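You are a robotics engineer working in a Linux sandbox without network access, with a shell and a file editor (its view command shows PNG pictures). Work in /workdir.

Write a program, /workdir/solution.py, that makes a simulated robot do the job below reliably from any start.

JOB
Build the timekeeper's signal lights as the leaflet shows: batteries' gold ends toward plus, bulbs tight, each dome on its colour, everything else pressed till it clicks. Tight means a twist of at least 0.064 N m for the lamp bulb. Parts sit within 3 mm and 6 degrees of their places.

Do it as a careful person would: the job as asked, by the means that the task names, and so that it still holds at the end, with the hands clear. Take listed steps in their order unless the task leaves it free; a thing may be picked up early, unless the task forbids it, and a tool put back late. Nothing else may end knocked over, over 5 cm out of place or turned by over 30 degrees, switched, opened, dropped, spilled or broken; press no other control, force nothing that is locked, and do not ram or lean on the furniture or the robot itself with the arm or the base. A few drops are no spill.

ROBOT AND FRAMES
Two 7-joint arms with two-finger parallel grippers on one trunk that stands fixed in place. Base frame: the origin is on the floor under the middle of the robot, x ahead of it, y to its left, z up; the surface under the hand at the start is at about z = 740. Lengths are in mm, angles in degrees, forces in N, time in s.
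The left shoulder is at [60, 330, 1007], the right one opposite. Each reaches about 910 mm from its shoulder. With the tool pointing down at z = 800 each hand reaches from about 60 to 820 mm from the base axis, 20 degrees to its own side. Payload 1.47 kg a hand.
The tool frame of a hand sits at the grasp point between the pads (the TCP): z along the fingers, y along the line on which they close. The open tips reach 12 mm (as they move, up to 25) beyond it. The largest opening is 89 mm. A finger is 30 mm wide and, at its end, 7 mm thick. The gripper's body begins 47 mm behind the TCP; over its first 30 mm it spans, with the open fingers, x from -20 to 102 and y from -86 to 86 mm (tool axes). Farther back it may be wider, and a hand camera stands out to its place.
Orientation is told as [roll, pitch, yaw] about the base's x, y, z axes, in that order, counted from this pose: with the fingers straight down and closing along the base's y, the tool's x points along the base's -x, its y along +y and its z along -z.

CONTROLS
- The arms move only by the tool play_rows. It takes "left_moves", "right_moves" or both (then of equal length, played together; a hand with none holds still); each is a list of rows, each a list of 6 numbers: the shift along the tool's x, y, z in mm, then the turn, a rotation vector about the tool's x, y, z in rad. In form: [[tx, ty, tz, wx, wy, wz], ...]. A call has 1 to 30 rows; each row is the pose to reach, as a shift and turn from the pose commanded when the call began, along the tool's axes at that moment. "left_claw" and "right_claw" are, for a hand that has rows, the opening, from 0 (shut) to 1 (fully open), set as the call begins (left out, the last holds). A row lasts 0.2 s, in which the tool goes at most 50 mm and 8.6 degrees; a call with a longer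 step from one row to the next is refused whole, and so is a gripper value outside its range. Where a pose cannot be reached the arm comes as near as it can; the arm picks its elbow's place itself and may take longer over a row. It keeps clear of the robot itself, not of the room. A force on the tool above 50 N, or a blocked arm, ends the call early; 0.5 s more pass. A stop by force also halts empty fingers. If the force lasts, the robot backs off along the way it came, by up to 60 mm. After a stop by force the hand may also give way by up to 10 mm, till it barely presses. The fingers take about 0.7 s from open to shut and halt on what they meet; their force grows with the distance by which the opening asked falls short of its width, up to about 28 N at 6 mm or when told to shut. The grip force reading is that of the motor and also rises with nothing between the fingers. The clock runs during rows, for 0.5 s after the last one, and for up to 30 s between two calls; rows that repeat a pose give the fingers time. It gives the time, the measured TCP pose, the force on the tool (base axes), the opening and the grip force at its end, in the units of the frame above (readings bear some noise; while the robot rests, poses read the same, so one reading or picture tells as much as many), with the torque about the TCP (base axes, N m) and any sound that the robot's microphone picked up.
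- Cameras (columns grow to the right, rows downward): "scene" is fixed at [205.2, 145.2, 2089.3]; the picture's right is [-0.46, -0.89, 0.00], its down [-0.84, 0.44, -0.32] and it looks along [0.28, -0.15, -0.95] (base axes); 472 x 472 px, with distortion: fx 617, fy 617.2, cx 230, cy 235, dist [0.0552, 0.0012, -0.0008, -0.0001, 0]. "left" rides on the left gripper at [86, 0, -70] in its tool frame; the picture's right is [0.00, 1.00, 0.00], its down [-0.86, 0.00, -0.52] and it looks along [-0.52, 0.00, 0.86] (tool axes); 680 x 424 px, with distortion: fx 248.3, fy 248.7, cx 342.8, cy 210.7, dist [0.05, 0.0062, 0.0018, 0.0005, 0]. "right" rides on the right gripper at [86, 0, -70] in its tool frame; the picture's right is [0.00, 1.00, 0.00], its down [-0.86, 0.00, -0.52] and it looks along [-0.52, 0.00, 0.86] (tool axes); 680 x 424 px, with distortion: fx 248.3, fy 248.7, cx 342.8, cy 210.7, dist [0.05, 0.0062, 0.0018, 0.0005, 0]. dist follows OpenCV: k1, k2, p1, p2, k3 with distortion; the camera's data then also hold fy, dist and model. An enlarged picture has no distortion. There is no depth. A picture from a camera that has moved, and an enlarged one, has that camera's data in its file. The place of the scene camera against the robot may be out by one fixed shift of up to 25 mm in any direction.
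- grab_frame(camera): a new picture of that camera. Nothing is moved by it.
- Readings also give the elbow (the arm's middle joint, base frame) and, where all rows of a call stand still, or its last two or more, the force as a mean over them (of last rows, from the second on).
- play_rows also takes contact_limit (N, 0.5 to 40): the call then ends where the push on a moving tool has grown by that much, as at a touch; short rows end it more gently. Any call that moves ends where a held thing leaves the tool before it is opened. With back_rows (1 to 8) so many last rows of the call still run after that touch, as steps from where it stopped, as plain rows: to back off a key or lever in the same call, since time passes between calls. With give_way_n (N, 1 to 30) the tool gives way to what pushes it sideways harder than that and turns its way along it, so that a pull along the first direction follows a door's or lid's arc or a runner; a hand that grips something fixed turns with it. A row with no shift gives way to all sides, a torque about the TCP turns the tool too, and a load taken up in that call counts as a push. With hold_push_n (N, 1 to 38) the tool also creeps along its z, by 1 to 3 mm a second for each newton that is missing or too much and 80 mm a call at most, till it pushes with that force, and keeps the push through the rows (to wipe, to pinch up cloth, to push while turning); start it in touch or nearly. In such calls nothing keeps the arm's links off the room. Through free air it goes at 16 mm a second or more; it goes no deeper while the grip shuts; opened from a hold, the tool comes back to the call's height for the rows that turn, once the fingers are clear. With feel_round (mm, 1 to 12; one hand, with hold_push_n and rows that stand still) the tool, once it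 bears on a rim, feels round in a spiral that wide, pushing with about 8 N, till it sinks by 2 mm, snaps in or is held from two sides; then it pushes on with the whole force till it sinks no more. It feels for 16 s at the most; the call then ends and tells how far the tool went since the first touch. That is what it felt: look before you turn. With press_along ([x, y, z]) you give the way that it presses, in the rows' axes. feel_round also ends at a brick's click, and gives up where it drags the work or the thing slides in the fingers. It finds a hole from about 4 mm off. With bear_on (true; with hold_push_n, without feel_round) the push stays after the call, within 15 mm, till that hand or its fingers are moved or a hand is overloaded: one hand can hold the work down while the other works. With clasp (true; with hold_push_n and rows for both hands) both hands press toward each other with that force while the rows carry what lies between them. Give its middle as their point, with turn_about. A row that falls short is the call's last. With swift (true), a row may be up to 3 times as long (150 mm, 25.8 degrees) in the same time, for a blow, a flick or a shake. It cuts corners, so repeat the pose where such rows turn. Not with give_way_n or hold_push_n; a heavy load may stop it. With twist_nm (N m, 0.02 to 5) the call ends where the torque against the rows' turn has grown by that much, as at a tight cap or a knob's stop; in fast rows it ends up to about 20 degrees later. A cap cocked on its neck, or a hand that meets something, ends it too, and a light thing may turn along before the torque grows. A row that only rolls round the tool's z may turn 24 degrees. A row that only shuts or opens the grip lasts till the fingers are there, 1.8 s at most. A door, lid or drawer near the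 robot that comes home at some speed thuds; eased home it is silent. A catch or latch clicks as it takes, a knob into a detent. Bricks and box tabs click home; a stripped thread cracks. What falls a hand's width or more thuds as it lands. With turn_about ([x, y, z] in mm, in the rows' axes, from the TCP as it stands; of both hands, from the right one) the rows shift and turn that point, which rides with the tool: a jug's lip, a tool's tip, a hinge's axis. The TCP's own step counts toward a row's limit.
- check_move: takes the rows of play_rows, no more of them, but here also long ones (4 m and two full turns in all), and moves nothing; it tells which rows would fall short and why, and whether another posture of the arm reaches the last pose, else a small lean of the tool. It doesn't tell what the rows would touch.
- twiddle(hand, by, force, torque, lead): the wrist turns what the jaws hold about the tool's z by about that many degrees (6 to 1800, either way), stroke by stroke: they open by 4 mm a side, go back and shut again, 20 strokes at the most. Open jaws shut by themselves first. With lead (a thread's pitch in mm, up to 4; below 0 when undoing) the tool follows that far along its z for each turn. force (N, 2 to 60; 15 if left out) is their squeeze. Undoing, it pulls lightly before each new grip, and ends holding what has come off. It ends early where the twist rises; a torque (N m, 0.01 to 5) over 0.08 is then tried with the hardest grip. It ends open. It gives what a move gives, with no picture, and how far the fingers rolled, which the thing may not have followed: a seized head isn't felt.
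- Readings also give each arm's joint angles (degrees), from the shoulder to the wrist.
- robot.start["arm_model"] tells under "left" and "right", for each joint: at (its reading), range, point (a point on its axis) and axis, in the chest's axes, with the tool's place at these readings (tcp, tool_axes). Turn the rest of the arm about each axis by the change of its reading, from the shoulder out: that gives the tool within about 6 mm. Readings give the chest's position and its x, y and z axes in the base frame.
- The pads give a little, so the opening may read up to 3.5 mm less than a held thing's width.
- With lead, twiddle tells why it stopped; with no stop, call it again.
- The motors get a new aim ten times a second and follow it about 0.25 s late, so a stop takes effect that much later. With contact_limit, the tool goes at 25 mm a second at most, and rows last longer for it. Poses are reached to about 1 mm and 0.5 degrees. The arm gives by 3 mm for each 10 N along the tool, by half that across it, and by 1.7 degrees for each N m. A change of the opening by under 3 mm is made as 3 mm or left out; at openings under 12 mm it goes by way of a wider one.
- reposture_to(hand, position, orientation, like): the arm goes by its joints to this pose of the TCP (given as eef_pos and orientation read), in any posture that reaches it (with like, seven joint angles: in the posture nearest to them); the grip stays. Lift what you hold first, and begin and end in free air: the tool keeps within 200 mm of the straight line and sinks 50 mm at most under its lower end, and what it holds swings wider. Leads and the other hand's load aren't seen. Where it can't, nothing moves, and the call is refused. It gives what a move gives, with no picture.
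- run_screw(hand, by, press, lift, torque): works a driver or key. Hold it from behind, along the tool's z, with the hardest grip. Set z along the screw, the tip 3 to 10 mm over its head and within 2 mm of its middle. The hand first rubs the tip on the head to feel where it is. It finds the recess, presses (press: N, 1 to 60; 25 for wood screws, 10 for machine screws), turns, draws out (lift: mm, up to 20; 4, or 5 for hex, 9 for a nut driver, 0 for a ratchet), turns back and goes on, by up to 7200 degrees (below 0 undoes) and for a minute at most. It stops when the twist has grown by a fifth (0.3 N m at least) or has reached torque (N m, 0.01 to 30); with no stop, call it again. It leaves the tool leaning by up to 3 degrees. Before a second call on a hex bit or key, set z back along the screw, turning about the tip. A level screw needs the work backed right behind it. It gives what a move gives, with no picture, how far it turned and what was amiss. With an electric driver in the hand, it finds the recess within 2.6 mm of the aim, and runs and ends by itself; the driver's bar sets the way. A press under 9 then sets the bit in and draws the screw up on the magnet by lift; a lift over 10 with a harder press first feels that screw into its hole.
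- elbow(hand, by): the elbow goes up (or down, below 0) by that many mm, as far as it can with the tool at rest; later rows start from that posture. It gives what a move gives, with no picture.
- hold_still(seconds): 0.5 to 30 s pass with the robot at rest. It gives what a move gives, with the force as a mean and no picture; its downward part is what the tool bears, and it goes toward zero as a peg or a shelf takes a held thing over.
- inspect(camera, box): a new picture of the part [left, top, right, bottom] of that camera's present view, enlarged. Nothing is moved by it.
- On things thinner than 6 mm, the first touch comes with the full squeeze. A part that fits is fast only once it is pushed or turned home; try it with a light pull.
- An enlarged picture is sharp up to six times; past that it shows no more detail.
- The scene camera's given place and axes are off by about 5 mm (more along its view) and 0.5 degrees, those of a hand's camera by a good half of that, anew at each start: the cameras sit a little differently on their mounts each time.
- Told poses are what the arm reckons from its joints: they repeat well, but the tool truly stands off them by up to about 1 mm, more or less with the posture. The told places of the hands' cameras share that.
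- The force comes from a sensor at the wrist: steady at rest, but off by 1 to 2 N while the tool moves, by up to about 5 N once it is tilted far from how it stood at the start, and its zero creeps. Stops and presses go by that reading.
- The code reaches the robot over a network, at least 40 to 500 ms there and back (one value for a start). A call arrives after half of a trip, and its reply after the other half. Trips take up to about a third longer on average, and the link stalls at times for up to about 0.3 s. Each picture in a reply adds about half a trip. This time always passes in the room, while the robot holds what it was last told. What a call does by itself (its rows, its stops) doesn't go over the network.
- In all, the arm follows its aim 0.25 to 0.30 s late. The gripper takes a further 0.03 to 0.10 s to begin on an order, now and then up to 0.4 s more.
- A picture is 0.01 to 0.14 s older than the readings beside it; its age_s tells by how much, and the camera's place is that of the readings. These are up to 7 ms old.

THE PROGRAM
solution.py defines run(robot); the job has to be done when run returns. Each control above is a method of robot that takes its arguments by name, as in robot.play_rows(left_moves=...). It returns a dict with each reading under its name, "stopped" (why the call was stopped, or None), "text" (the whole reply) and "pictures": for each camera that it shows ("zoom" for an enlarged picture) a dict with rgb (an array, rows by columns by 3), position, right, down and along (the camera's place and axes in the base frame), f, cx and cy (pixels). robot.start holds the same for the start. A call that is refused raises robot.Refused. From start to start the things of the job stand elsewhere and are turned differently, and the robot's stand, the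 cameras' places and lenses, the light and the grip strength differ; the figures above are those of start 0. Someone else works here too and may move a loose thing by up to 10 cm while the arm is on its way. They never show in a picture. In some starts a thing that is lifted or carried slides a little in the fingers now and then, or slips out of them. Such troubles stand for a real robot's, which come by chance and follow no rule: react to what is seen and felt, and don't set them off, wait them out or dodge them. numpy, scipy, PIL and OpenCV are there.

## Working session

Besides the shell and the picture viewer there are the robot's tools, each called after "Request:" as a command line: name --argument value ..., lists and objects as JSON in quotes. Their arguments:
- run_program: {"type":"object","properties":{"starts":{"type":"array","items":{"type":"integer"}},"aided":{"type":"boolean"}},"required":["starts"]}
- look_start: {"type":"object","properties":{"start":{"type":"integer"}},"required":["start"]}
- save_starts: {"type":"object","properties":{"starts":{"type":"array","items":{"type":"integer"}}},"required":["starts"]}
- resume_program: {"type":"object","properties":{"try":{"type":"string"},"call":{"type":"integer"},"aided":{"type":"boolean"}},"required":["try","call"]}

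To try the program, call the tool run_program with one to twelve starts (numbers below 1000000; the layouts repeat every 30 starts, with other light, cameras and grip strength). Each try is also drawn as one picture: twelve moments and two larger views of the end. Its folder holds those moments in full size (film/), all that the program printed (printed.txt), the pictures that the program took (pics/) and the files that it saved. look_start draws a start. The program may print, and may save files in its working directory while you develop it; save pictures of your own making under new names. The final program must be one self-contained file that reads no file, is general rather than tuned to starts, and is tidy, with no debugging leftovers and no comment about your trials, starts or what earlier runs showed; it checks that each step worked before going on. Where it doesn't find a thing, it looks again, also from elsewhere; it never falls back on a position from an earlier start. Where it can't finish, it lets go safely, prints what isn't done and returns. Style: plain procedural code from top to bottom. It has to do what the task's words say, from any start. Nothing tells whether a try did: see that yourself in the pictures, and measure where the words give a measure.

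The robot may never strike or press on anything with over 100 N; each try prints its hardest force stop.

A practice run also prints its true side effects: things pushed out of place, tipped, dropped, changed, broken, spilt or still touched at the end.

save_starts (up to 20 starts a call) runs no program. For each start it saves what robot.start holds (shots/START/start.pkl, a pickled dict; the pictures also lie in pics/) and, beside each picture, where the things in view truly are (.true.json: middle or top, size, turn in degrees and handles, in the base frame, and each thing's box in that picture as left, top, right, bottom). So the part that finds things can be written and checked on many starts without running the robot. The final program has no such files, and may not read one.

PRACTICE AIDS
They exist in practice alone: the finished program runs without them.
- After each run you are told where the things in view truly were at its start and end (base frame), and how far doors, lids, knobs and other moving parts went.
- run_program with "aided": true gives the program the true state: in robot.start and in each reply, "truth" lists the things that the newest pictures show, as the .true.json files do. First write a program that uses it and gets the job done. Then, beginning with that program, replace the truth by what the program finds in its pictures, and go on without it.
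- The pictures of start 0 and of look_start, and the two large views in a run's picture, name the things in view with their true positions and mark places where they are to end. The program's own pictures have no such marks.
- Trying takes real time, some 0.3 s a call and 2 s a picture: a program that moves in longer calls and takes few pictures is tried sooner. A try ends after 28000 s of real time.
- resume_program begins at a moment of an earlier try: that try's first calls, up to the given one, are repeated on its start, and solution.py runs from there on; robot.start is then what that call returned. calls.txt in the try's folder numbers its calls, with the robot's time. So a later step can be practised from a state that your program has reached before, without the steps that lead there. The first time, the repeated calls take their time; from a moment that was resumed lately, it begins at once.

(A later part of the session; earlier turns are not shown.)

```bash
cd /workdir; cat src/80_plan.py src/20_shapes.py
```

```text
# ---------------------------------------------------------------- planning grips

PITCHED = np.array([tilted(0, pitch) for pitch in range(-165, 181, 15)])
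RELAY_COST = 45
HOVER = {"battery": 32, "cover": 42, "cap": 26, "reflector": 32, "bulb": 32, "dome": 70}    # clear over the seat


def width_of(part):
    return part.get("pinched") or 2 * KINDS[part["kind"]]["half"][1]


def grip_openings(part):
    """The opening on the part, and the one at which the fingers come and go."""
    return width_of(part), width_of(part) + 14


def rolls_of(part):
    """The turns about its own axis that leave a part looking the same."""
    return np.arange(0, 360, 180 if part["kind"] == "cover" else 15)


def ways_to_lay(part):
    """The ways of resting that are steady enough for putting a part down."""
    rests = KINDS[part["kind"]]["rests"]
    return rests[:1] if part["kind"] in ("battery", "bulb") else [rest for rest in rests if not rest[1]]


def way_off(R):
    """For tool axes: the steepest way up that does not sweep the open fingers across what lies between them."""
    return unit(UP - R[..., 1] * R[..., 2:, 1])


def room_for_hand(p, R, openings, blocks):
    """For rows of tool poses: the clearance beyond the least that the pads and the rest of the hand need."""
    spare = np.inf
    for opening in openings:
        pieces = hand_pieces(opening)
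        spare = np.minimum(spare, clearance(p, R, np.vstack(pieces[:2]), blocks) - 2)
        spare = np.minimum(spare, clearance(p, R, np.vstack(pieces[2:]), blocks) - 7)
    return spare


def room_on_way(p, R, openings, blocks):
    """The same all along the way to and from these poses."""
    spare = room_for_hand(p, R, openings, blocks)
    for height in (25, 50):
        rows = spare >= 0
        on_way = room_for_hand(p[rows] + way_off(R[rows]) * height, R[rows], [max(openings) + 6], blocks)
        spare[rows] = np.minimum(spare[rows], on_way + 3)
    return spare


def pose_costs(hand, p, R, spare, above=60):
    """What speaks against each tool pose: tight room, and a strained arm there or that far above."""
    costs = np.where(spare >= 0, np.maximum(6 - spare, 0) * 2, np.inf)
    for height in (0, above):
        rows = np.isfinite(costs)
        if rows.any():
            costs[rows] += inverse(hand, p[rows] + way_off(R[rows]) * height, R[rows])[1] / 2
    return costs


def grip_options(part, pose, lean_cost, above=60):
    """Tries every grip on a part that has this pose.

    A grip is a pitch of the tool against the part and a seat of the pads on it; a roll about the part's axis is free.
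    Gives for each hand the least cost of each grip, and the tool's places and axes that have it.
    """
    kind = KINDS[part["kind"]]
    seats = [(over, shift, 3 * rank + abs(shift) * 0.7) for rank, over in enumerate(kind["over"])
             for shift in ((0, -7, 7) if rank else (0,))]
    offsets = np.array([[shift, 0, tip_length(width_of(part)) - over] for over, shift, _ in seats])
    R = np.repeat((pose[1] @ turn(UP, rolls_of(part)) @ PITCHED[:, None])[:, None], len(seats), 1)
    p = place(pose, [0, 0, kind["grip"]]) - (R @ offsets[:, None, :, None])[..., 0]
    lean, bank = angle_between(R[..., 2], -UP), np.abs(angle_between(R[..., 1], UP) - 90)
    plain = lean * lean_cost + bank * 0.8 + np.array(seats)[:, 2:]
    rows = (lean < 66) & (bank < 33)
    spare = room_on_way(p[rows], R[rows], grip_openings(part), obstacles(part))
    options = {}
    for hand in HANDS:
        costs = np.full(rows.shape, np.inf)
        costs[rows] = plain[rows] + pose_costs(hand, p[rows], R[rows], spare, above)
        best = (*np.indices(rows.shape[:2]), costs.argmin(2))
        options[hand] = costs[best].ravel(), p[best].reshape(-1, 3), R[best].reshape(-1, 3, 3)
    return options


def best_transfer(takes, gives):
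    """The cheapest hand and grip for two sets of options: the cost, the hand, and the tool's two poses."""
    plans = []
    for hand in gives:
        (take, *start), (give, *end) = takes[hand], gives[hand]
        grip = np.argmin(take + give)
        plans.append(dict(cost=take[grip] + give[grip], hand=hand, take=(start[0][grip], start[1][grip]),
                          give=(end[0][grip], end[1][grip])))
    return min(plans, key=lambda plan: plan["cost"])


def strains(spots):
    """For each hand, how far these places lie outside its easy reach."""
    return [np.maximum(np.abs(np.linalg.norm((spots - arm[hand]["points"][0])[..., :2], axis=-1) - 500) - 110, 0)
            for hand in HANDS]


def free_spots(part):
    """Bare places for putting a part down, within easy reach of both hands or of one."""
    bare = cv2.distanceTransform(world["bare"].astype(np.uint8), cv2.DIST_L2, 5)[::5, ::5] * 2
    spots = np.dstack([CHART[::5, ::5], np.full(bare.shape, TABLE + 15)])
    room = np.minimum(bare, distance_to(spots, obstacles(part), 0)) - max(KINDS[part["kind"]]["half"])
    strain = strains(spots)
    chosen = []
    for cost in (strain[0] + strain[1], strain[0], strain[1]):
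        cost = cost * 0.3 + np.maximum(75 - room, 0) + 0.02 * np.linalg.norm(spots - part["pose"][0], axis=2)
        cost[room < 12] = np.inf
        for spot in chosen:
            cost[np.linalg.norm(spots - spot, axis=2) < 100] = np.inf
        if np.isfinite(cost.min()):
            chosen.append(spots[np.unravel_index(cost.argmin(), cost.shape)])
    return chosen


def plan_relay(part, takes, gives):
    """Plans to lay a part down where and how it can best be taken to its seat."""
    best = dict(cost=np.inf)
    for spot, rest in itertools.product(free_spots(part), ways_to_lay(part)):
        for heading in headings_of(part["kind"], rest, 45):
            pose = resting(spot, heading, rest)
            there = grip_options(part, pose, 0.3)
            plan = best_transfer(takes, there)
            plan["cost"] += RELAY_COST + min(best_transfer(there, gives)["cost"], 400 + rest[0])
            if plan["cost"] < best["cost"]:
                best = dict(plan, goal=pose, to_seat=False)
    return best


def plan_transfer(part, seat, relays=None):
    """Plans a part's way to its seat, or failing that to a better place on the table."""
    takes, gives = grip_options(part, part["pose"], 0.3), grip_options(part, seat, 0.5, HOVER[part["kind"]] + 30)
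    plan = dict(best_transfer(takes, gives), goal=seat, to_seat=True)
    if distance_to(body_points(part["kind"], part["pose"]), obstacles(part), 0).min() < -3.5:
        plan["cost"] += 4 * RELAY_COST      # It must be propped up in a way that the picture did not tell.
    if relays is not None and plan["cost"] > (RELAY_COST + 45) * (1 + relays):
        plan = min(plan, plan_relay(part, takes, gives), key=lambda plan: plan["cost"])
    return plan


def plan_from_above(point, beyond, openings, part, most_lean, headings=range(0, 360, 15)):
    """A hand and a tool pose, as upright as the reach allows, with a point on a part that far beyond the TCP."""
    plans = []
    for hand in HANDS:
        outward = unit((point - arm[hand]["points"][0]) * [1, 1, 0])
        trials = list(itertools.product(np.linspace(0, most_lean, 6), headings))
        R = np.array([turn(np.cross(outward, UP), lean) @ tilted(heading, 0) for lean, heading in trials])
        p = point - R[:, :, 2] * beyond
        costs = pose_costs(hand, p, R, room_on_way(p, R, openings, obstacles(part)))
        costs += np.array(trials)[:, 0] * 40 / most_lean + 8 * (hand != link["working"])
        costs += 0.03 * angle_between(R[:, :, 0], aim[hand][1][:, 0])
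        plans.append((costs.min(), hand, (p[costs.argmin()], R[costs.argmin()])))
    cost, hand, pose = min(plans, key=lambda plan: plan[:2])
    if not np.isfinite(cost):
        raise Setback("no hand can reach the %s from above" % part["kind"])
    return hand, pose


def pinches(part):
    """Ways to pinch a part however it lies, across or along it: a place for the tips, their heading and a width."""
    body, is_cover = body_points(part["kind"], part["pose"]), part["kind"] == "cover"
    length = part["pose"][1][:, 0 if is_cover else 2]
    overs, shifts = ((6, 2.5, -10), (0, -15, 15, -30, 30, -45, 45)) if is_cover else ((6, 2.5), (0,))
    for over, shift, heading in itertools.product(overs, shifts, heading_of(length) + np.array([0, 90])):
        across = tilted(heading, 0)[:, 1]
        reach = body @ across
        ends = np.array([body[reach < reach.min() + 6].mean(0), body[reach > reach.max() - 6].mean(0)])
        if np.ptp(reach) < 72 and angle_between(ends[1] - ends[0], across) < 30:
            yield np.r_[ends.mean(0)[:2], ends[:, 2].min() - over] + length * shift, heading, np.ptp(reach)


def seat_pose(kind, spot):
    """Where a part sits in the end; a battery has its gold end toward the plus signs."""
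    return compose(world["case"], (np.array(spot, float), turn([0, 1, 0], 90 if kind == "battery" else 0)))


# ---------------------------------------------------------------- shapes and clearances

def lathe(*profile):
    """Points of a turned body from pairs of height and radius."""
    angles = np.radians(np.arange(0, 360, 7.5))
    return np.array([[r * math.cos(a), r * math.sin(a), z] for z, r in profile for a in angles])


def lattice(xs, ys, zs):
    return np.array([[x, y, z] for x in xs for y in ys for z in zs], float)


# Each kind of part, about its middle, with z toward its top (a battery's: toward its gold end):
# its body in convex pieces, half its size, the height at which it is gripped, how far past that the finger tips
# may reach (best first), how it can rest (a tilt, a roll and its middle's height; the usual way first),
# how it may be propped up, and the edge of the hollow in its underside, if that is what tells its ends apart.
KINDS = {
    "battery": dict(body=[lathe((-25, 12), (-24.2, 12.8), (22.6, 12.8), (23.4, 12))],
                    half=(12.8, 12.8, 25), grip=0, over=(8, 5.5, 3.5), rests=[(90, 0, 12.8), (0, 0, 25)]),
    "cover": dict(body=[lattice((-61.1, 61.1), (-20.3, 20.3), (-16.4, 16.4))],
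                  half=(61.3, 20.4, 16.4), grip=0, over=(6.5, 2, -3),
                  rests=[(0, 0, 16.4), (90, 0, 61.3), (90, 90, 20.4), (180, 0, 16.4)],
                  hollow=lattice((-58.6, 58.6), (-17.8, 17.8), [-16.4])),
    "cap": dict(body=[lathe((-9.7, 15.9), (6.2, 15.9), (9.7, 13))],
                half=(15.9, 15.9, 9.7), grip=0, over=(5, 2, -1),
                rests=[(0, 0, 9.7), (90, 0, 15.9), (180, 0, 9.7)], hollow=lathe((-8.7, 5.15))),
    "reflector": dict(body=[lathe((-8, 19.5), (-7, 20.5), (8, 20.5))],
                      half=(20.5, 20.5, 8), grip=0, over=(-0.5, -2, 2),
                      rests=[(0, 0, 8), (90, 0, 20.5), (180, 0, 8)], hollow=lathe((-8, 11.5))),
    "bulb": dict(body=[lathe((25.8, 0), (25, 5.6), (22, 10.6), (18, 13.3), (13, 14.1), (8, 14.1), (2, 12.6), (-5, 8.2)),
                       lathe((-5, 8.2), (-11.2, 7.5)), lathe((-11.2, 5.6), (-23.2, 5.4), (-24.2, 3))],
                 half=(14.1, 14.1, 26), grip=11, over=(9, 6.5, 4.5), rests=[(76, 0, 11.6), (170, 0, 25.8)]),
    "dome": dict(body=[lathe((-33.5, 26.8), (17.8, 26.7), (25, 23.7), (30, 17.4), (32.3, 11.3), (33.5, 0))],
                 half=(26.9, 26.9, 33.5), grip=0, over=(12, 8, 4), rests=[(90, 0, 26.8), (0, 0, 33.5)],
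                 propped=[(27, 0, 42)]),
}

# Places on the case, in its own frame: the origin lies under its middle on the floor.
SOCKETS = {"green": (-82.0, 34.7), "amber": (0.0, 34.7), "red": (82.0, 34.7)}
CELLS = ((-77.2, -43.3), (-22.5, -43.3))
BAY = (-49.9, -43.3)
STEM = (74.3, -43.3)

# The leaflet's steps: each part's kind and colour, and where its middle sits in the end.
STEPS = ([("battery", "red and gold", (x, y, DECK + 15)) for x, y in CELLS]
         + [("cover", "white", (*BAY, DECK + 17)), ("cap", "white", (*STEM, DECK + 14))]
         + [("reflector", "metal", (x, y, DECK + 8)) for x, y in SOCKETS.values()]
         + [("bulb", "grey", (x, y, DECK + 31)) for x, y in SOCKETS.values()]
         + [("dome", colour, (x, y, DECK + 33.5)) for colour, (x, y) in SOCKETS.items()])


def block(pose, half, turned=False):
    """An obstacle: a box, or a cylinder about its z axis."""
    return pose[0], pose[1], np.array(half, float), turned


def part_blocks(part):
    pose, kind = part["pose"], part["kind"]
    if kind == "bulb":
        return [block((place(pose, [0, 0, 11]), pose[1]), (13.5, 13.5, 13.5), True),
                block((place(pose, [0, 0, -13]), pose[1]), (8, 8, 13), True)]
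    return [block(pose, KINDS[kind]["half"], kind != "cover")]


def case_blocks():
    def standing(x, y, half_x, half_y, top, turned=False):
        middle = place(world["case"], [x, y, (TABLE + top) / 2])
        return block((middle, world["case"][1]), (half_x, half_y, (top - TABLE) / 2), turned)

    blocks = [standing(0, 0, 130, 78, DECK), standing(*STEM, 5, 5, DECK + 16, True)]
    for x, y in SOCKETS.values():
        blocks += [standing(x, y, 10.3, 10.3, DECK + 20, True), standing(x, y, 23.5, 23.5, DECK + 5, True)]
    for x, y in CELLS:
        for end in (-1, 1):
            blocks += [standing(x + 21 * end, y, 3, 16.4, DECK + 12), standing(x + 27 * end, y, 1.5, 9, DECK + 19)]
    return blocks


def obstacles(without=None):
    """Everything known to stand on the table."""
    blocks = world["blocks"] + world["leaflet"] + (case_blocks() if world["case"] else [])
    carried = [part for part, _ in held.values()]
    for part in world["parts"]:
        if part["pose"] is not None and not any(part is other for other in carried + [without]):
            blocks += part_blocks(part)
    return blocks


def distance_to(points, blocks, ground=TABLE):
    """How far each point is from the ground and the blocks; below zero within them."""
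    gap = points[..., 2] - ground
    flat = points.reshape(-1, 3)
    low, high = flat.min(0, initial=np.inf) - 40, flat.max(0, initial=-np.inf) + 40
    for middle, axes, half, turned in blocks:
        extent = np.abs(axes) @ half
        if (middle + extent < low).any() or (middle - extent > high).any():
            continue
        x, y, z = np.moveaxis(np.abs((points - middle) @ axes), -1, 0)
        sides = [np.hypot(x, y) - half[0], z - half[2]] if turned else [x - half[0], y - half[1], z - half[2]]
        outside = np.sqrt(sum(np.maximum(side, 0) ** 2 for side in sides))
        gap = np.minimum(gap, outside + np.minimum(np.max(sides, 0), 0))
    return gap


def tip_length(opening):
    """How far the finger tips reach beyond the TCP."""
    return math.sqrt(55 ** 2 - (35.5 - (FULL_OPENING - opening) / 2) ** 2) - 30


def hand_pieces(opening):
    """The hand as convex pieces in the tool's frame: two pads, then the parts behind them."""
    tip, inner = tip_length(opening), opening / 2
    pads, links = [], []
    for side in (-1, 1):
        pads.append(np.vstack([lattice((-15, -7.5, 0, 7.5, 15), (inner, inner + 7), (tip, tip - 9, tip - 22, tip - 38)),
                               lattice((-7, 7), [inner + 12], (tip - 9, tip - 22))]) * [1, side, 1])
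        links.append(np.vstack([lattice((-14, 14), (inner - 2, inner + 14, inner + 27), (tip - 40, tip - 56)),
                                lattice((-10, 10), [inner + 42], (tip - 70, tip - 85)),
                                lattice((-14, 14), (12, 40), [-62])]) * [1, side, 1])
    body = np.vstack([lattice((-20, 0, 20), (-45, -22, 0, 22, 45), [-47]),
                      lattice((-30, 30), (-50, 0, 50), (-85, -120)), lattice((-48,), (-20, 0, 20), (-85, -125)),
                      lathe((-155, 42), (-200, 45), (-250, 60))[::6]])
    camera = lattice((70, 87, 104), (-14, 14), (-60, -78, -96))
    return pads + links + [body, camera]


def clearance(p, R, points, blocks):
    """For rows of tool poses, the least distance of points that ride with the tool from the blocks."""
    return distance_to(p[:, None] + points @ R.transpose(0, 2, 1), blocks).min(1)


def riding_points(hand):
    """Points all over a hand and what it holds."""
    points = hand_pieces(reading[hand + "_opening"])
    if hand in held:
        part, pose = held[hand]
        half = np.array(KINDS[part["kind"]]["half"])
        points.append(place(pose, lattice((-1, 0, 1), (-1, 0, 1), (-1, 0, 1)) * half))
    return np.vstack(points)
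```

```bash
cd /workdir; cat dev/hook.py; cat dev/x_case.py; ls runs/037_start55 | head -30; grep -n "STEP" runs/037_start55/log.txt | head -20
```

```text
# ======================= dev hook (not part of the final program)
import pickle, time, os, sys, copy, traceback
np.set_printoptions(precision=1, suppress=True, linewidth=200)
DEV = dict(n=0, truth=[], t0=time.time(), shots=[], step=0, clock=0)
_log = open('log.txt', 'w')
def LOG(*a):
    print(*a, file=_log, flush=True)
NAMES = {'battery': 'battery', 'cover': 'cover', 'cap': 'cap', 'reflector': 'reflector', 'bulb': 'bulb', 'dome': 'dome'}
def _true(part, pose):
    c = [t for t in DEV['truth'] if t['name'].split()[-1] == part['kind']]
    if not c: return None
    return min(c, key=lambda t: np.linalg.norm(pose[0] - t['centre']))
def _cmp(part, pose):
    t = _true(part, pose)
    return '' if t is None else 'est-true %s tilt %s' % (pose[0] - t['centre'], t.get('tilt'))
_call = call
def call(control, **a):
    who = [f.name for f in traceback.extract_stack()[:-1] if f.name[0] != '_' and f.name not in ('call', 'play', 'move', 'wrapped', 'run', 'carry_out', 'glide', 'reposture')][-2:]
    try:
        r = _call(control, **a)
    except link['robot'].Refused as e:
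        LOG('  #%d+ %s REFUSED %s' % (DEV['n'], control, str(e)[:150]), a if control == 'reposture_to' else ''); raise
    DEV['n'] += 1
    if r.get('truth') is not None and r.get('pictures'): DEV['truth'] = r['truth']
    DEV['clock'] = r.get('clock', DEV['clock'])
    if control != 'inspect':
        h = a.get('hand') or ('left' if 'left_moves' in a else 'right')
        extra = [l[:110] for l in r['text'].split('\n') if l.startswith(('heard', 'stopped', 'the ', 'fingers', 'strokes')) or 'reach' in l]
        opts = {k: v for k, v in a.items() if k in ('hold_push_n', 'contact_limit', 'feel_round')}
        if 'twist_nm' in a or 'holds_twist' in who: opts['T'] = reading[h + '_ft_torque']
        LOG('  #%d %.0fs %s %s %s %s F%s op %.1f %s %s J%s' % (DEV['n'], DEV['clock'], '/'.join(who), control[:4], h[0], np.array(reading[h + '_eef_pos']), np.array(reading[h + '_ft_force']), reading[h + '_opening'], opts or '', extra or '', ','.join('%d' % x for x in reading[h + '_joint angles'])))
        if 'thud' in r['text'] or 'crack' in r['text'] or 'passed its limit' in r['text']: print('  [%d] %s %s' % (DEV['n'], who[-1], extra))
    return r
def _bare(v):
    return dict({k: v[k] for k in ('hand', 'told', 'tool', 'opening', 'f', 'centre', 'pose')}, png=cv2.imencode('.png', v['rgb'])[1])
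_enl = enlarged
def enlarged(hand, box):
    v = _enl(hand, box)
    who = [f.name for f in traceback.extract_stack()[:-1] if f.name not in ('wrapped', 'picture_of', 'part_picture')]
    pickle.dump(dict(view=_bare(v), who=who[-1], by=who[-2], n=DEV['n'], truth=DEV['truth'], held=held, parts=world['parts'], case=world['case'], part=DEV.get('part'), step=DEV['step']), open('v%04d.pkl' % DEV['n'], 'wb'))
    return v
def _wrap(name, before=None, after=None):
    f = globals()[name]
    def wrapped(*a, **k):
        b = before(*a, **k) if before else None
        r = f(*a, **k)
        if after: after(r, b, *a, **k)
        return r
    globals()[name] = wrapped
def _fit_after(r, b, views, part, pose, freedom, **k):
    LOG('    fit %s %s d%s rot %.1f edge %.2f seen %.2f %s' % (traceback.extract_stack()[-3].name, part['kind'], (r[0][0] - pose[0]) @ k.get('axes', np.eye(3)), angle_between(r[0][1][:, 2], pose[1][:, 2]), r[1], r[2], _cmp(part, r[0])))
_wrap('fit_part', None, _fit_after)
def _case_after(r, b, views):
    t = [t for t in DEV['truth'] if t['name'] == 'signal case']
    LOG('    case ok=%s d%s dyaw %.2f' % (r, (world['case'][0] - b[0])[:2], heading_of(b[1].T @ world['case'][1][:, 0])), (world['case'][0] - t[0]['centre'])[:2] if t else '')
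_wrap('update_case', lambda views: world['case'], _case_after)
def _plan_after(r, b, part, seat, relays=None):
    if relays is not None: LOG('  PLAN', part['kind'], part['pose'][0], 'cost %.0f' % r['cost'], r['hand'], 'to_seat', r['to_seat'], 'lean %.0f/%.0f' % (angle_between(r['take'][1][:, 2], -UP), angle_between(r['give'][1][:, 2], -UP)), r['goal'][0])
_wrap('plan_transfer', None, _plan_after)
_wrap('height_over', None, lambda r, b, hand, goal: LOG('    height over %.1f' % r))
_wrap('locate', lambda part: DEV.update(part=part))
_wrap('locate_on_case', lambda part: DEV.update(part=part))
_wrap('find_fallen', None, lambda r, b, views, kind, colour: LOG('  FALLEN %s %.2f at %s tilt %.0f %s' % (kind, r[0], place(invert(world['case']), r[1][0]), angle_between(r[1][1][:, 2], UP), _cmp(dict(kind=kind), r[1]))))
_wrap('pluck', None, lambda r, b, part: print('pluck', part['kind'], r))
_wrap('drag_clear', lambda part: print('drag', part['kind']))
_wrap('check_in_seat', lambda hand, part: DEV.update(part=part))
_wrap('chart_table', None, lambda r, b, views: LOG('  CHART', [(p['kind'][:3], p['pose'][0][:2].round().tolist(), round(float(p['score']), 2)) for p in world['parts'] if not p['seat']]))
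_wrap('calibrate', None, lambda r, b, views: LOG('  CAL', len(views), mount, {h: str(np.round(g * 100)) for h, g in balance.items()}))
def _step_before(kind, colour, spot):
    DEV['step'] = STEPS.index((kind, colour, spot))
    LOG('STEP', DEV['step'], kind, colour, 'call', DEV['n'], 'real %.0f' % (time.time() - DEV['t0']))
    pickle.dump(dict(world=world, held=held, aim=aim, arm=arm, mount=mount, balance=balance, reading=reading, working=link['working'], n=DEV['n'], lens={h: {k: link['lens'][h][k] for k in ('f', 'cx', 'cy', 'rgb')} for h in HANDS}), open('state%d.pkl' % DEV['step'], 'wb'))
_wrap('carry_out', _step_before)
_print = print
def print(*a, **k):
    if 'file' not in k:
        _print('[%d/%d]' % (DEV['step'], DEV['n']), *a); _print('!!!', *a, file=_log, flush=True)
    else: _print(*a, **k)
_run = run
def run(robot):
    if 'RESUME' in globals():
        st = pickle.load(open('/workdir/runs/%s/state%d.pkl' % RESUME[:2], 'rb'))
        for k in ('world', 'held', 'aim', 'arm', 'mount', 'reading', 'balance'): globals()[k].update(st.get(k) or {h: np.ones(3, np.float32) for h in HANDS if k == 'balance'})
        link.update(robot=robot, lens=st['lens'], working=st['working'], goal=None); DEV['n'] = st['n']
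        for step in STEPS[RESUME[1]:RESUME[2]]: carry_out(*step)
    else: _run(robot)
    print('end clock %.0f real %.0f' % (DEV['clock'], time.time() - DEV['t0']))

# drop injection: parts are let go once over the case; failed steps are skipped
ATTEMPTS = 6
def inject_case(probability, seed):
    rng, done = np.random.default_rng(seed), set()
    def before(hand, spot, axes):
        if DEV['step'] in done: return
        done.add(DEV['step'])
        if rng.random() > probability: return
        part = held[hand][0]; kind = part['kind']
        p, R = tool_for(hand, seat_pose(kind, spot), axes)
        near = rng.random() < 0.35
        xy = np.array(spot[:2]) + rng.normal(0, 5, 2) if near else rng.uniform([-115, -62], [115, 62])
        p = p + world['case'][1] @ np.r_[xy - spot[:2], 0]
        height = HOVER[kind] + (rng.uniform(5, 30) if near else 45)
        if not near: height = max(height, 75)
        travel_above(hand, (p, R), height, height - 10)
        way = turn(UP, rng.uniform(0, 360))[0] * (0.3 if near else rng.uniform(2, 8))
        p, R = aim[hand]
        play(hand, [(p + way * k + UP * k, R) for k in range(1, 5)], width_of(part) + 6)
        move(hand, raised(aim[hand], 30), opening=0, rest=3)
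        part['pose'] = compose(aim[hand], held.pop(hand)[1]); world['stale'] = True
        middle = place(world['case'], [0, 0, DECK + 15])
        DEV['part'] = part
        for h in (0,):
            try: dataset_view(go_to_view(middle, HANDS, 270, np.arange(h - 40, h + 41, 20), (24,)), middle)
            except Setback as e: LOG('no view', e)
        ts = [t for t in DEV['truth'] if t['name'].split()[-1] == kind and (kind != 'dome' or part['colour'] in t['name'])]
        ts = [(place(invert(world['case']), t['centre']).round(), t['tilt']) for t in ts if all(np.linalg.norm(o['pose'][0] - t['centre']) > 6 for o in world['parts'] if o is not part)]
        print('DROP', kind, 'near' if near else 'at', xy.round(), '->', ts)
        raise Setback('injected')
    _wrap('set_in_seat', before, None)
def dataset_view(hand, middle):
    return picture_of(hand, place(world['case'], lattice((-130, 130), (-78, 78), [DECK])), 25)
_carry = carry_out
def carry_out(*step):
    try: _carry(*step)
    except Setback as e:
        print('STEP FAILED', e); recover()
        DEV['failed'] = DEV.get('failed', 0) + 1
        if DEV['failed'] >= 1 or time.time() - DEV['t0'] > 6000: raise
_full = run
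def run(robot):
    inject_case(0.6, int(abs(robot.start['left_eef_pos'][0]) * 10 + robot.start['pictures']['left']['rgb'].sum() % 1000))
    _full(robot)
calls.txt
film
film.png
log.txt
pics
printed.txt
solution.py
state0.pkl
state1.pkl
state2.pkl
state3.pkl
state4.pkl
state5.pkl
v0004.pkl
v0006.pkl
v0008.pkl
v0012.pkl
v0015.pkl
v0017.pkl
v0019.pkl
v0021.pkl
v0023.pkl
v0028.pkl
v0031.pkl
v0033.pkl
v0035.pkl
v0039.pkl
v0046.pkl
v0047.pkl
v0049.pkl
25:STEP 0 battery red and gold call 33 real 153
81:STEP 1 battery red and gold call 63 real 206
216:STEP 2 cover white call 186 real 777
278:STEP 3 cap white call 222 real 836
422:STEP 4 reflector metal call 353 real 1351
578:STEP 5 reflector metal call 489 real 2201
695:!!! STEP FAILED the reflector could not be fitted
```

```bash
cd /workdir; sed -n 578,720p runs/037_start55/log.txt | grep -v "    fit " | cut -c1-330
```

```text
STEP 5 reflector metal call 489 real 2201
  #490 1217s go_to_view/travel repo r [ 366.7 -202.3  853.9] F[-0.2  0.6 -0.3] op 54.7   J15,-11,-3,149,23,49,-123
  PLAN reflector [ 337.  -151.3  747.9] cost 16 left to_seat True lean 0/0 [611.   31.2 786. ]
  #492 1221s close_in/set_opening play l [ 229.7  620.1 1030.2] F[-0.5 -0.5 -0.9] op 60.8   J-60,-27,0,132,0,75,0
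  #493 1224s park/travel repo r [ 229.7 -620.  1029.9] F[-0.3  0.1  0.2] op 54.7   J-60,-27,0,132,0,75,0
  #494 1226s close_in/travel repo l [516.8 326.4 971.7] F[-0.7 -0.8 -0.9] op 60.8   J-2,-2,2,119,0,63,23
  #495 1229s close_in/travel repo l [ 338.1 -149.8  859.4] F[-0.6 -0.3 -0.9] op 60.8   J58,22,1,105,0,51,45
  #496 1230s close_in/travel repo l [ 337.3 -151.7  823. ] F[-0.1 -0.5 -0.6] op 60.8   J60,26,0,106,0,46,45
  #498 1232s bring/take play l [ 335.9 -152.1  813. ] F[-0.7 -0.4 -0.9] op 54.7   J60,27,0,107,0,45,44
  #499 1235s bring/take play l [ 335.4 -152.3  772.8] F[-0.4 -0.4 -0.9] op 54.7 {'contact_limit': 6}  J60,31,0,108,0,40,45
  #500 1236s bring/take play l [ 335.4 -152.3  772.9] F[-0.5 -0.3 -0.8] op 39.6   J60,31,0,108,0,40,45
  #501 1238s bring/take play l [ 335.4 -152.1  823.4] F[-0.5 -0.3 -1.2] op 39.6   J60,26,0,107,0,47,45
  #502 1239s travel_above/travel repo l [ 335.3 -152.6  900.7] F[-0.3 -0.2 -1.3] op 39.6   J60,19,0,102,0,57,45
  #503 1242s travel_above/travel repo l [607.5  34.9 900.7] F[-0.4 -0.4 -1. ] op 39.6   J29,32,0,82,0,64,-61
  #504 1244s travel_above/travel repo l [608.4  34.4 855.1] F[-0.3 -0.4 -1.1] op 39.6   J28,35,0,85,0,58,-61
  #505 1245s travel_above/travel play l [607.9  34.4 853.8] F[-0.6 -0.3 -1.2] op 39.6   J28,35,0,85,0,58,-61
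  #506 1247s bring/before play l [607.8  35.6 857.5] F[-0.7 -0.3 -1. ] op 46.8   J28,35,0,85,0,58,-61
  #507 1248s bring/before play l [608.1  35.6 888.4] F[-0.6 -0.3 -0.8] op 0.0   J28,33,0,83,0,63,-61
  #508 1249s go_to_view/travel repo l [608.2  35.6 950.2] F[-0.5 -0.5 -0.8] op 0.0   J28,31,0,77,0,71,-61
  #509 1253s go_to_view/travel repo l [480.9 -49.1 950.2] F[-1.4 -2.9  1.6] op 0.0   J66,22,-10,97,-41,71,114
  #510 1254s go_to_view/travel repo l [480.7 -49.6 929.6] F[-1.8 -3.   1.8] op 0.0   J65,24,-10,98,-41,69,115
!!! DROP reflector near [-3. 32.] -> [(array([ -7.,  31., 798.]), 48), (array([ 27., -62., 798.]), 90)]
!!! Setback: injected
  #512 1255s <module>/recover play l [480.8 -49.3 939.5] F[-1.9 -2.8  1.7] op 0.0   J65,23,-10,98,-41,69,115
  #513 1258s park/travel repo l [499.  420.6 995.2] F[-0.9  0.2  0.5] op 0.0   J9,-2,-11,115,-21,72,57
  #514 1261s park/travel repo l [ 230.2  620.4 1029.5] F[-0.7 -0.3 -0.9] op 0.0   J-60,-27,0,133,0,74,0
  #515 1263s survey/travel repo r [ 356.3 -229.2 1069.3] F[-0.5 -0.1  0.5] op 54.7   J18,-45,3,142,-4,68,22
  #517 1265s survey/travel repo r [ 526.9 -230.5 1069.4] F[-0.9 -0.3  0.4] op 54.7   J12,-12,0,118,-4,59,15
  #519 1266s survey/travel repo r [ 697.  -230.2 1069.3] F[-0.5 -0.1  0.4] op 54.7   J10,21,0,77,-2,65,10
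  #521 1269s park/travel repo r [ 229.3 -619.6 1029.8] F[-0.4  0.  -0.5] op 54.7   J-60,-27,0,132,0,75,0
  #522 1271s survey/travel repo l [ 356.9  229.9 1069.2] F[-1.1 -1.6 -0.5] op 0.0   J18,-45,3,142,-3,68,22
  #524 1273s survey/travel repo l [ 526.4  230.  1069.6] F[-0.8 -1.7 -0.8] op 0.0   J15,-12,-1,118,-4,58,15
  #526 1275s survey/travel repo l [ 696.6  230.2 1069.5] F[-0.8 -1.5 -0.2] op 0.0   J12,21,-3,77,-1,66,9
    case ok=True d[-1.1 -0.5] dyaw 0.14 [-0.9  0.5]
  CHART [('dom', [715.0, 47.0], 0.98), ('bul', [451.0, -166.0], 0.89), ('bul', [612.0, -332.0], 0.85), ('dom', [744.0, 232.0], 0.97), ('bul', [411.0, -93.0], 0.82), ('dom', [720.0, -151.0], 0.59)]
  #528 1288s park/travel repo l [ 227.7  619.9 1030.3] F[-0.5 -0.3 -0.7] op 0.0   J-60,-28,0,133,0,74,0
  #529 1289s park/travel play l [ 228.5  620.  1030. ] F[-0.8 -0.6 -0.6] op 0.0   J-60,-28,0,133,0,74,0
  #530 1291s survey/travel repo r [ 401.5 -339.4 1068.7] F[-0.8 -0.4  0.1] op 54.7   J-1,-40,0,139,0,64,-1
  #532 1293s survey/travel repo r [ 571.  -340.7 1069.2] F[-1.1 -0.2  0.6] op 54.7   J-1,-6,0,112,0,58,-1
  #534 1295s survey/travel repo r [ 740.9 -340.3 1068.6] F[-0.6  0.1 -0.2] op 54.7   J-1,30,0,63,0,70,-1
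  #536 1298s park/travel repo r [ 230.7 -619.7 1030.4] F[-0.7  0.2 -0.1] op 54.7   J-60,-27,0,132,0,75,0
  #537 1301s survey/travel repo l [ 401.2  340.  1069.1] F[-0.9 -1.6 -0.3] op 0.0   J-1,-40,0,139,0,64,-1
  #539 1303s survey/travel repo l [ 571.5  340.4 1069.2] F[-0.8 -1.6 -0.6] op 0.0   J-1,-6,0,112,0,58,-1
  #541 1305s survey/travel repo l [ 741.2  340.2 1068.8] F[-0.5 -1.7 -0.5] op 0.0   J-1,30,0,63,0,70,0
    case ok=True d[0.2 0. ] dyaw 0.08 [-0.7  0.5]
  CHART [('dom', [715.0, 47.0], 0.98), ('bul', [613.0, -332.0], 0.91), ('bul', [451.0, -166.0], 0.89), ('dom', [744.0, 232.0], 0.97), ('bul', [411.0, -93.0], 0.82), ('dom', [720.0, -151.0], 0.59)]
  #543 1330s park/travel repo l [ 230.6  619.6 1029.9] F[-0.3 -0.4 -0.7] op 0.0   J-60,-28,1,132,0,75,0
  #544 1332s survey/travel repo r [ 302.6 -119.6 1069.7] F[-0.8  0.1  0. ] op 54.7   J41,-40,5,138,-8,71,47
  #545 1334s survey/travel play r [ 302.  -120.3 1069.6] F[-1.   0.1  0.3] op 54.7   J41,-41,5,138,-7,71,47
  #547 1336s survey/travel repo r [ 471.7 -119.1 1068.8] F[-1.   0.2  0.4] op 54.7   J29,-14,1,119,-8,61,33
  #549 1339s survey/travel repo r [ 641.2 -119.1 1068.6] F[-1.  -0.1  0.2] op 54.7   J24,15,-2,85,-5,64,23
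  #550 1340s survey/travel play r [ 641.2 -119.1 1068.6] F[-0.7  0.1 -0.1] op 54.7   J24,15,-2,85,-5,64,23
  #552 1343s park/travel repo r [ 230.8 -620.  1030.2] F[-0.7  0.   0.2] op 54.7   J-60,-27,0,132,0,75,0
  #553 1346s survey/travel repo l [ 302.1  119.9 1068.9] F[-0.7 -1.6 -0.6] op 0.0   J41,-41,6,138,-8,71,47
  #555 1347s survey/travel repo l [ 472.9  120.9 1069.4] F[-0.6 -1.6 -0.4] op 0.0   J28,-14,1,119,-8,61,33
  #556 1349s survey/travel play l [ 471.5  119.8 1069. ] F[-0.6 -1.8 -0.5] op 0.0   J28,-14,1,119,-8,61,33
  #558 1350s survey/travel repo l [ 642.1  120.2 1068.9] F[-0.8 -1.6 -0.7] op 0.0   J23,16,-1,84,-5,65,23
    case ok=True d[-0.2  0. ] dyaw -0.05 [-0.9  0.6]
  CHART [('bul', [451.0, -166.0], 0.89), ('dom', [714.0, 46.0], 0.98), ('bul', [613.0, -332.0], 0.91), ('bul', [411.0, -93.0], 0.82), ('dom', [744.0, 232.0], 0.97), ('dom', [718.0, -152.0], 0.78)]
  #560 1384s park/travel repo l [ 230.6  620.5 1030.1] F[-0.6 -0.4 -1.1] op 0.0   J-60,-27,0,132,0,75,0
  #561 1386s survey/travel repo r [ 336.7 -460.1 1068.2] F[-0.7 -0.4  0.3] op 54.7   J-25,-46,-3,142,5,70,-29
  #563 1388s survey/travel repo r [ 505.8 -460.3 1069.2] F[-0.6  0.3  0.3] op 54.7   J-16,-14,-1,120,5,59,-20
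  #565 1390s survey/travel repo r [ 676.  -459.8 1068.3] F[-0.8  0.   0.4] op 54.7   J-13,17,0,82,3,64,-14
  #567 1392s park/travel repo r [ 230.6 -620.  1029.8] F[-0.3 -0.1  0.1] op 54.7   J-60,-27,0,132,0,75,0
  #568 1395s survey/travel repo l [ 336.6  460.6 1068.8] F[-0.7 -2.  -1.1] op 0.0   J-25,-46,-3,142,5,70,-29
  #570 1397s survey/travel repo l [ 506.3  460.2 1068.6] F[-0.8 -1.9 -1.1] op 0.0   J-16,-14,-1,120,5,59,-20
  #572 1399s survey/travel repo l [ 676.3  460.1 1068.8] F[-0.6 -2.1 -1. ] op 0.0   J-13,17,0,82,3,64,-14
    case ok=True d[0. 0.] dyaw -0.02 [-0.9  0.6]
  CHART [('bul', [451.0, -166.0], 0.89), ('bul', [613.0, -332.0], 0.91), ('dom', [714.0, 46.0], 0.98), ('dom', [744.0, 232.0], 0.97), ('bul', [411.0, -93.0], 0.82), ('dom', [718.0, -152.0], 0.78)]
  #574 1432s go_to_view/travel repo l [450.4  30.6 929.6] F[-0.5 -4.1 -0.4] op 0.0   J36,-5,7,139,-68,29,101
  #575 1434s locate_on_case/set_opening play l [450.3  30.6 929.7] F[-0.5 -4.1 -0.2] op 88.9   J36,-5,7,139,-69,29,101
  #577 1437s park/travel repo l [468.3 472.  991.2] F[-1.  -1.1  1.5] op 88.9   J-11,-16,3,136,-34,52,50
  #578 1440s park/travel repo l [ 230.3  619.1 1030.2] F[-0.3 -0.5 -1. ] op 88.9   J-60,-28,0,133,0,75,0
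  #579 1443s go_to_view/travel repo r [596.7 -92.7 930.1] F[-0.5  0.5 -0.6] op 54.7   J0,25,12,98,42,64,-111
  #580 1445s locate_on_case/set_opening play r [596.5 -92.6 930. ] F[-0.6  1.  -0.7] op 88.9   J0,25,12,98,42,64,-111
  #582 1449s park/travel repo r [ 230.5 -619.7 1030.1] F[-0.6  0.  -0.4] op 88.9   J-60,-27,0,132,0,75,0
  #583 1453s go_to_view/travel repo l [597.2 154.3 929.7] F[ 1.3 -0.8 -3.7] op 88.9   J-6,24,10,99,41,68,-115
    case ok=True d[-0.3 -0.8] dyaw -0.15 [-1.2 -0.2]
  FALLEN reflector 0.80 at [ -7.7  30.9 799.3] tilt 133 est-true [-1.3 -0.5  1.3] tilt 48
  PLAN reflector [605.7  37.5 799.3] cost 551 right to_seat False lean 13/30 [320.  -20.  760.5]
  #585 1484s close_in/set_opening play r [ 230.6 -619.8 1030. ] F[-0.3 -0.1  0. ] op 60.8   J-60,-27,0,132,0,75,0
  #586 1487s park/travel repo l [ 230.1  620.5 1030. ] F[-0.2 -0.7 -1.2] op 88.9   J-59,-27,0,132,0,74,0
  #587 1490s close_in/travel repo r [ 558.3 -435.1  994.6] F[-0.7 -0.3 -0.1] op 60.8   J-23,4,9,107,5,65,-42
  #588 1492s close_in/travel repo r [603.3  28.8 873.1] F[-0.1  0.1 -0.6] op 60.8   J26,36,4,83,11,55,-86
  #589 1493s close_in/travel play r [604.   31.6 873.2] F[-0.7  0.3 -0.1] op 60.8   J26,36,4,82,11,55,-86
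  #591 1494s bring/take play r [607.2  34.3 869.9] F[-0.5  0.3 -0.6] op 54.7   J24,39,6,79,14,58,-89
  #592 1497s bring/take play r [608.1  34.7 829.9] F[-0.1  0.2 -0.2] op 54.7 {'contact_limit': 6}  J23,42,7,81,14,53,-90
  #593 1499s bring/take play r [608.   34.9 830.8] F[0.1 0.9 1.9] op 37.1   J23,42,7,81,14,53,-90
  #594 1501s bring/take play r [607.5  34.3 880.5] F[-0.3  0.3 -0.4] op 37.1   J23,38,7,78,13,59,-88
  #595 1502s lay_down/travel repo r [602.4  31.  900.4] F[-0.2  0.7 -0.4] op 37.1   J23,36,7,79,13,61,-88
  #596 1504s lay_down/travel repo r [329.7 -10.5 900.1] F[-0.1  0.  -0.9] op 37.1   J48,18,0,103,1,87,3
  #597 1505s lay_down/travel repo r [329.8 -10.7 821.4] F[-0.1 -0.2 -1.1] op 37.1   J47,24,1,108,1,76,3
  #599 1510s bring/lay_down play r [317.3 -24.8 785.8] F[-9.4  5.3 28.5] op 37.1  ["right hand out of reach, approached as far as the arm can: row 18 (row 18: the arm would meet the robot's body"] J123,107,-42,155,42,-94,70
  #600 1511s bring/lay_down play r [317.1 -24.4 786. ] F[-1.6  0.8  0. ] op 37.1 {'contact_limit': 4} ['stopped in row 1 (right hand): the force on the tool changed by as much as was asked; the commanded pose now l'] J123,107,-42,155,41,-94,70
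  #601 1513s lay_down/let_go play r [317.9 -25.5 786. ] F[-1.4  1.1 -0.1] op 54.7   J122,107,-42,155,41,-94,70
  #602 1514s lay_down/let_go play r [308.3 -18.6 825.3] F[-1.7  1.   0. ] op 54.7  ["right hand out of reach, approached as far as the arm can: row 5 (row 5: the arm would meet the robot's body; "] J125,103,-48,161,35,-94,72
!!! Setback: no free way leads there
  #603 1515s <module>/recover play r [308.4 -18.6 825.1] F[-1.3  0.9 -0.5] op 54.7  ["right hand out of reach, approached as far as the arm can: row 1 (row 1: the arm would meet the robot's body; "] J125,103,-48,161,35,-94,72
!!! Setback: no free way leads there
  #604 1516s <module>/recover play r [308.4 -18.6 825.1] F[-1.2  1.  -0.1] op 54.7  ["right hand out of reach, approached as far as the arm can: row 1 (row 1: the arm would meet the robot's body; "] J125,103,-48,161,35,-94,72
!!! Setback: no free way leads there
  #605 1518s <module>/recover play r [308.4 -18.6 825.1] F[-1.3  1.  -0.1] op 54.7  ["right hand out of reach, approached as far as the arm can: row 1 (row 1: the arm would meet the robot's body; "] J125,103,-48,161,35,-94,72
!!! Setback: no free way leads there
  #606 1519s <module>/recover play r [308.4 -18.6 825.1] F[-1.5  1.   0. ] op 54.7  ["right hand out of reach, approached as far as the arm can: row 1 (row 1: the arm would meet the robot's body; "] J125,103,-48,161,35,-94,72
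!!! Setback: no free way leads there
!!! STEP FAILED the reflector could not be fitted
  #607 1520s <module>/recover play r [308.4 -18.6 825.1] F[-1.6  1.1 -0.4] op 54.7  ["right hand out of reach, approached as far as the arm can: row 1 (row 1: the arm would meet the robot's body; "] J125,103,-48,161,35,-94,72
!!! Stopped: the reflector could not be fitted
!!! Not done: reflector, reflector, bulb, bulb, bulb, dome, dome, dome
  #608 1520s finish/recover play r [308.3 -18.6 825.1] F[-1.2  1.1 -0.1] op 54.7  ["right hand out of reach, approached as far as the arm can: row 1 (row 1: the arm would meet the robot's body; "] J125,103,-48,161,35,-94,72
!!! The hand could not be parked: no free way leads there
!!! end clock 1520 real 2632
```

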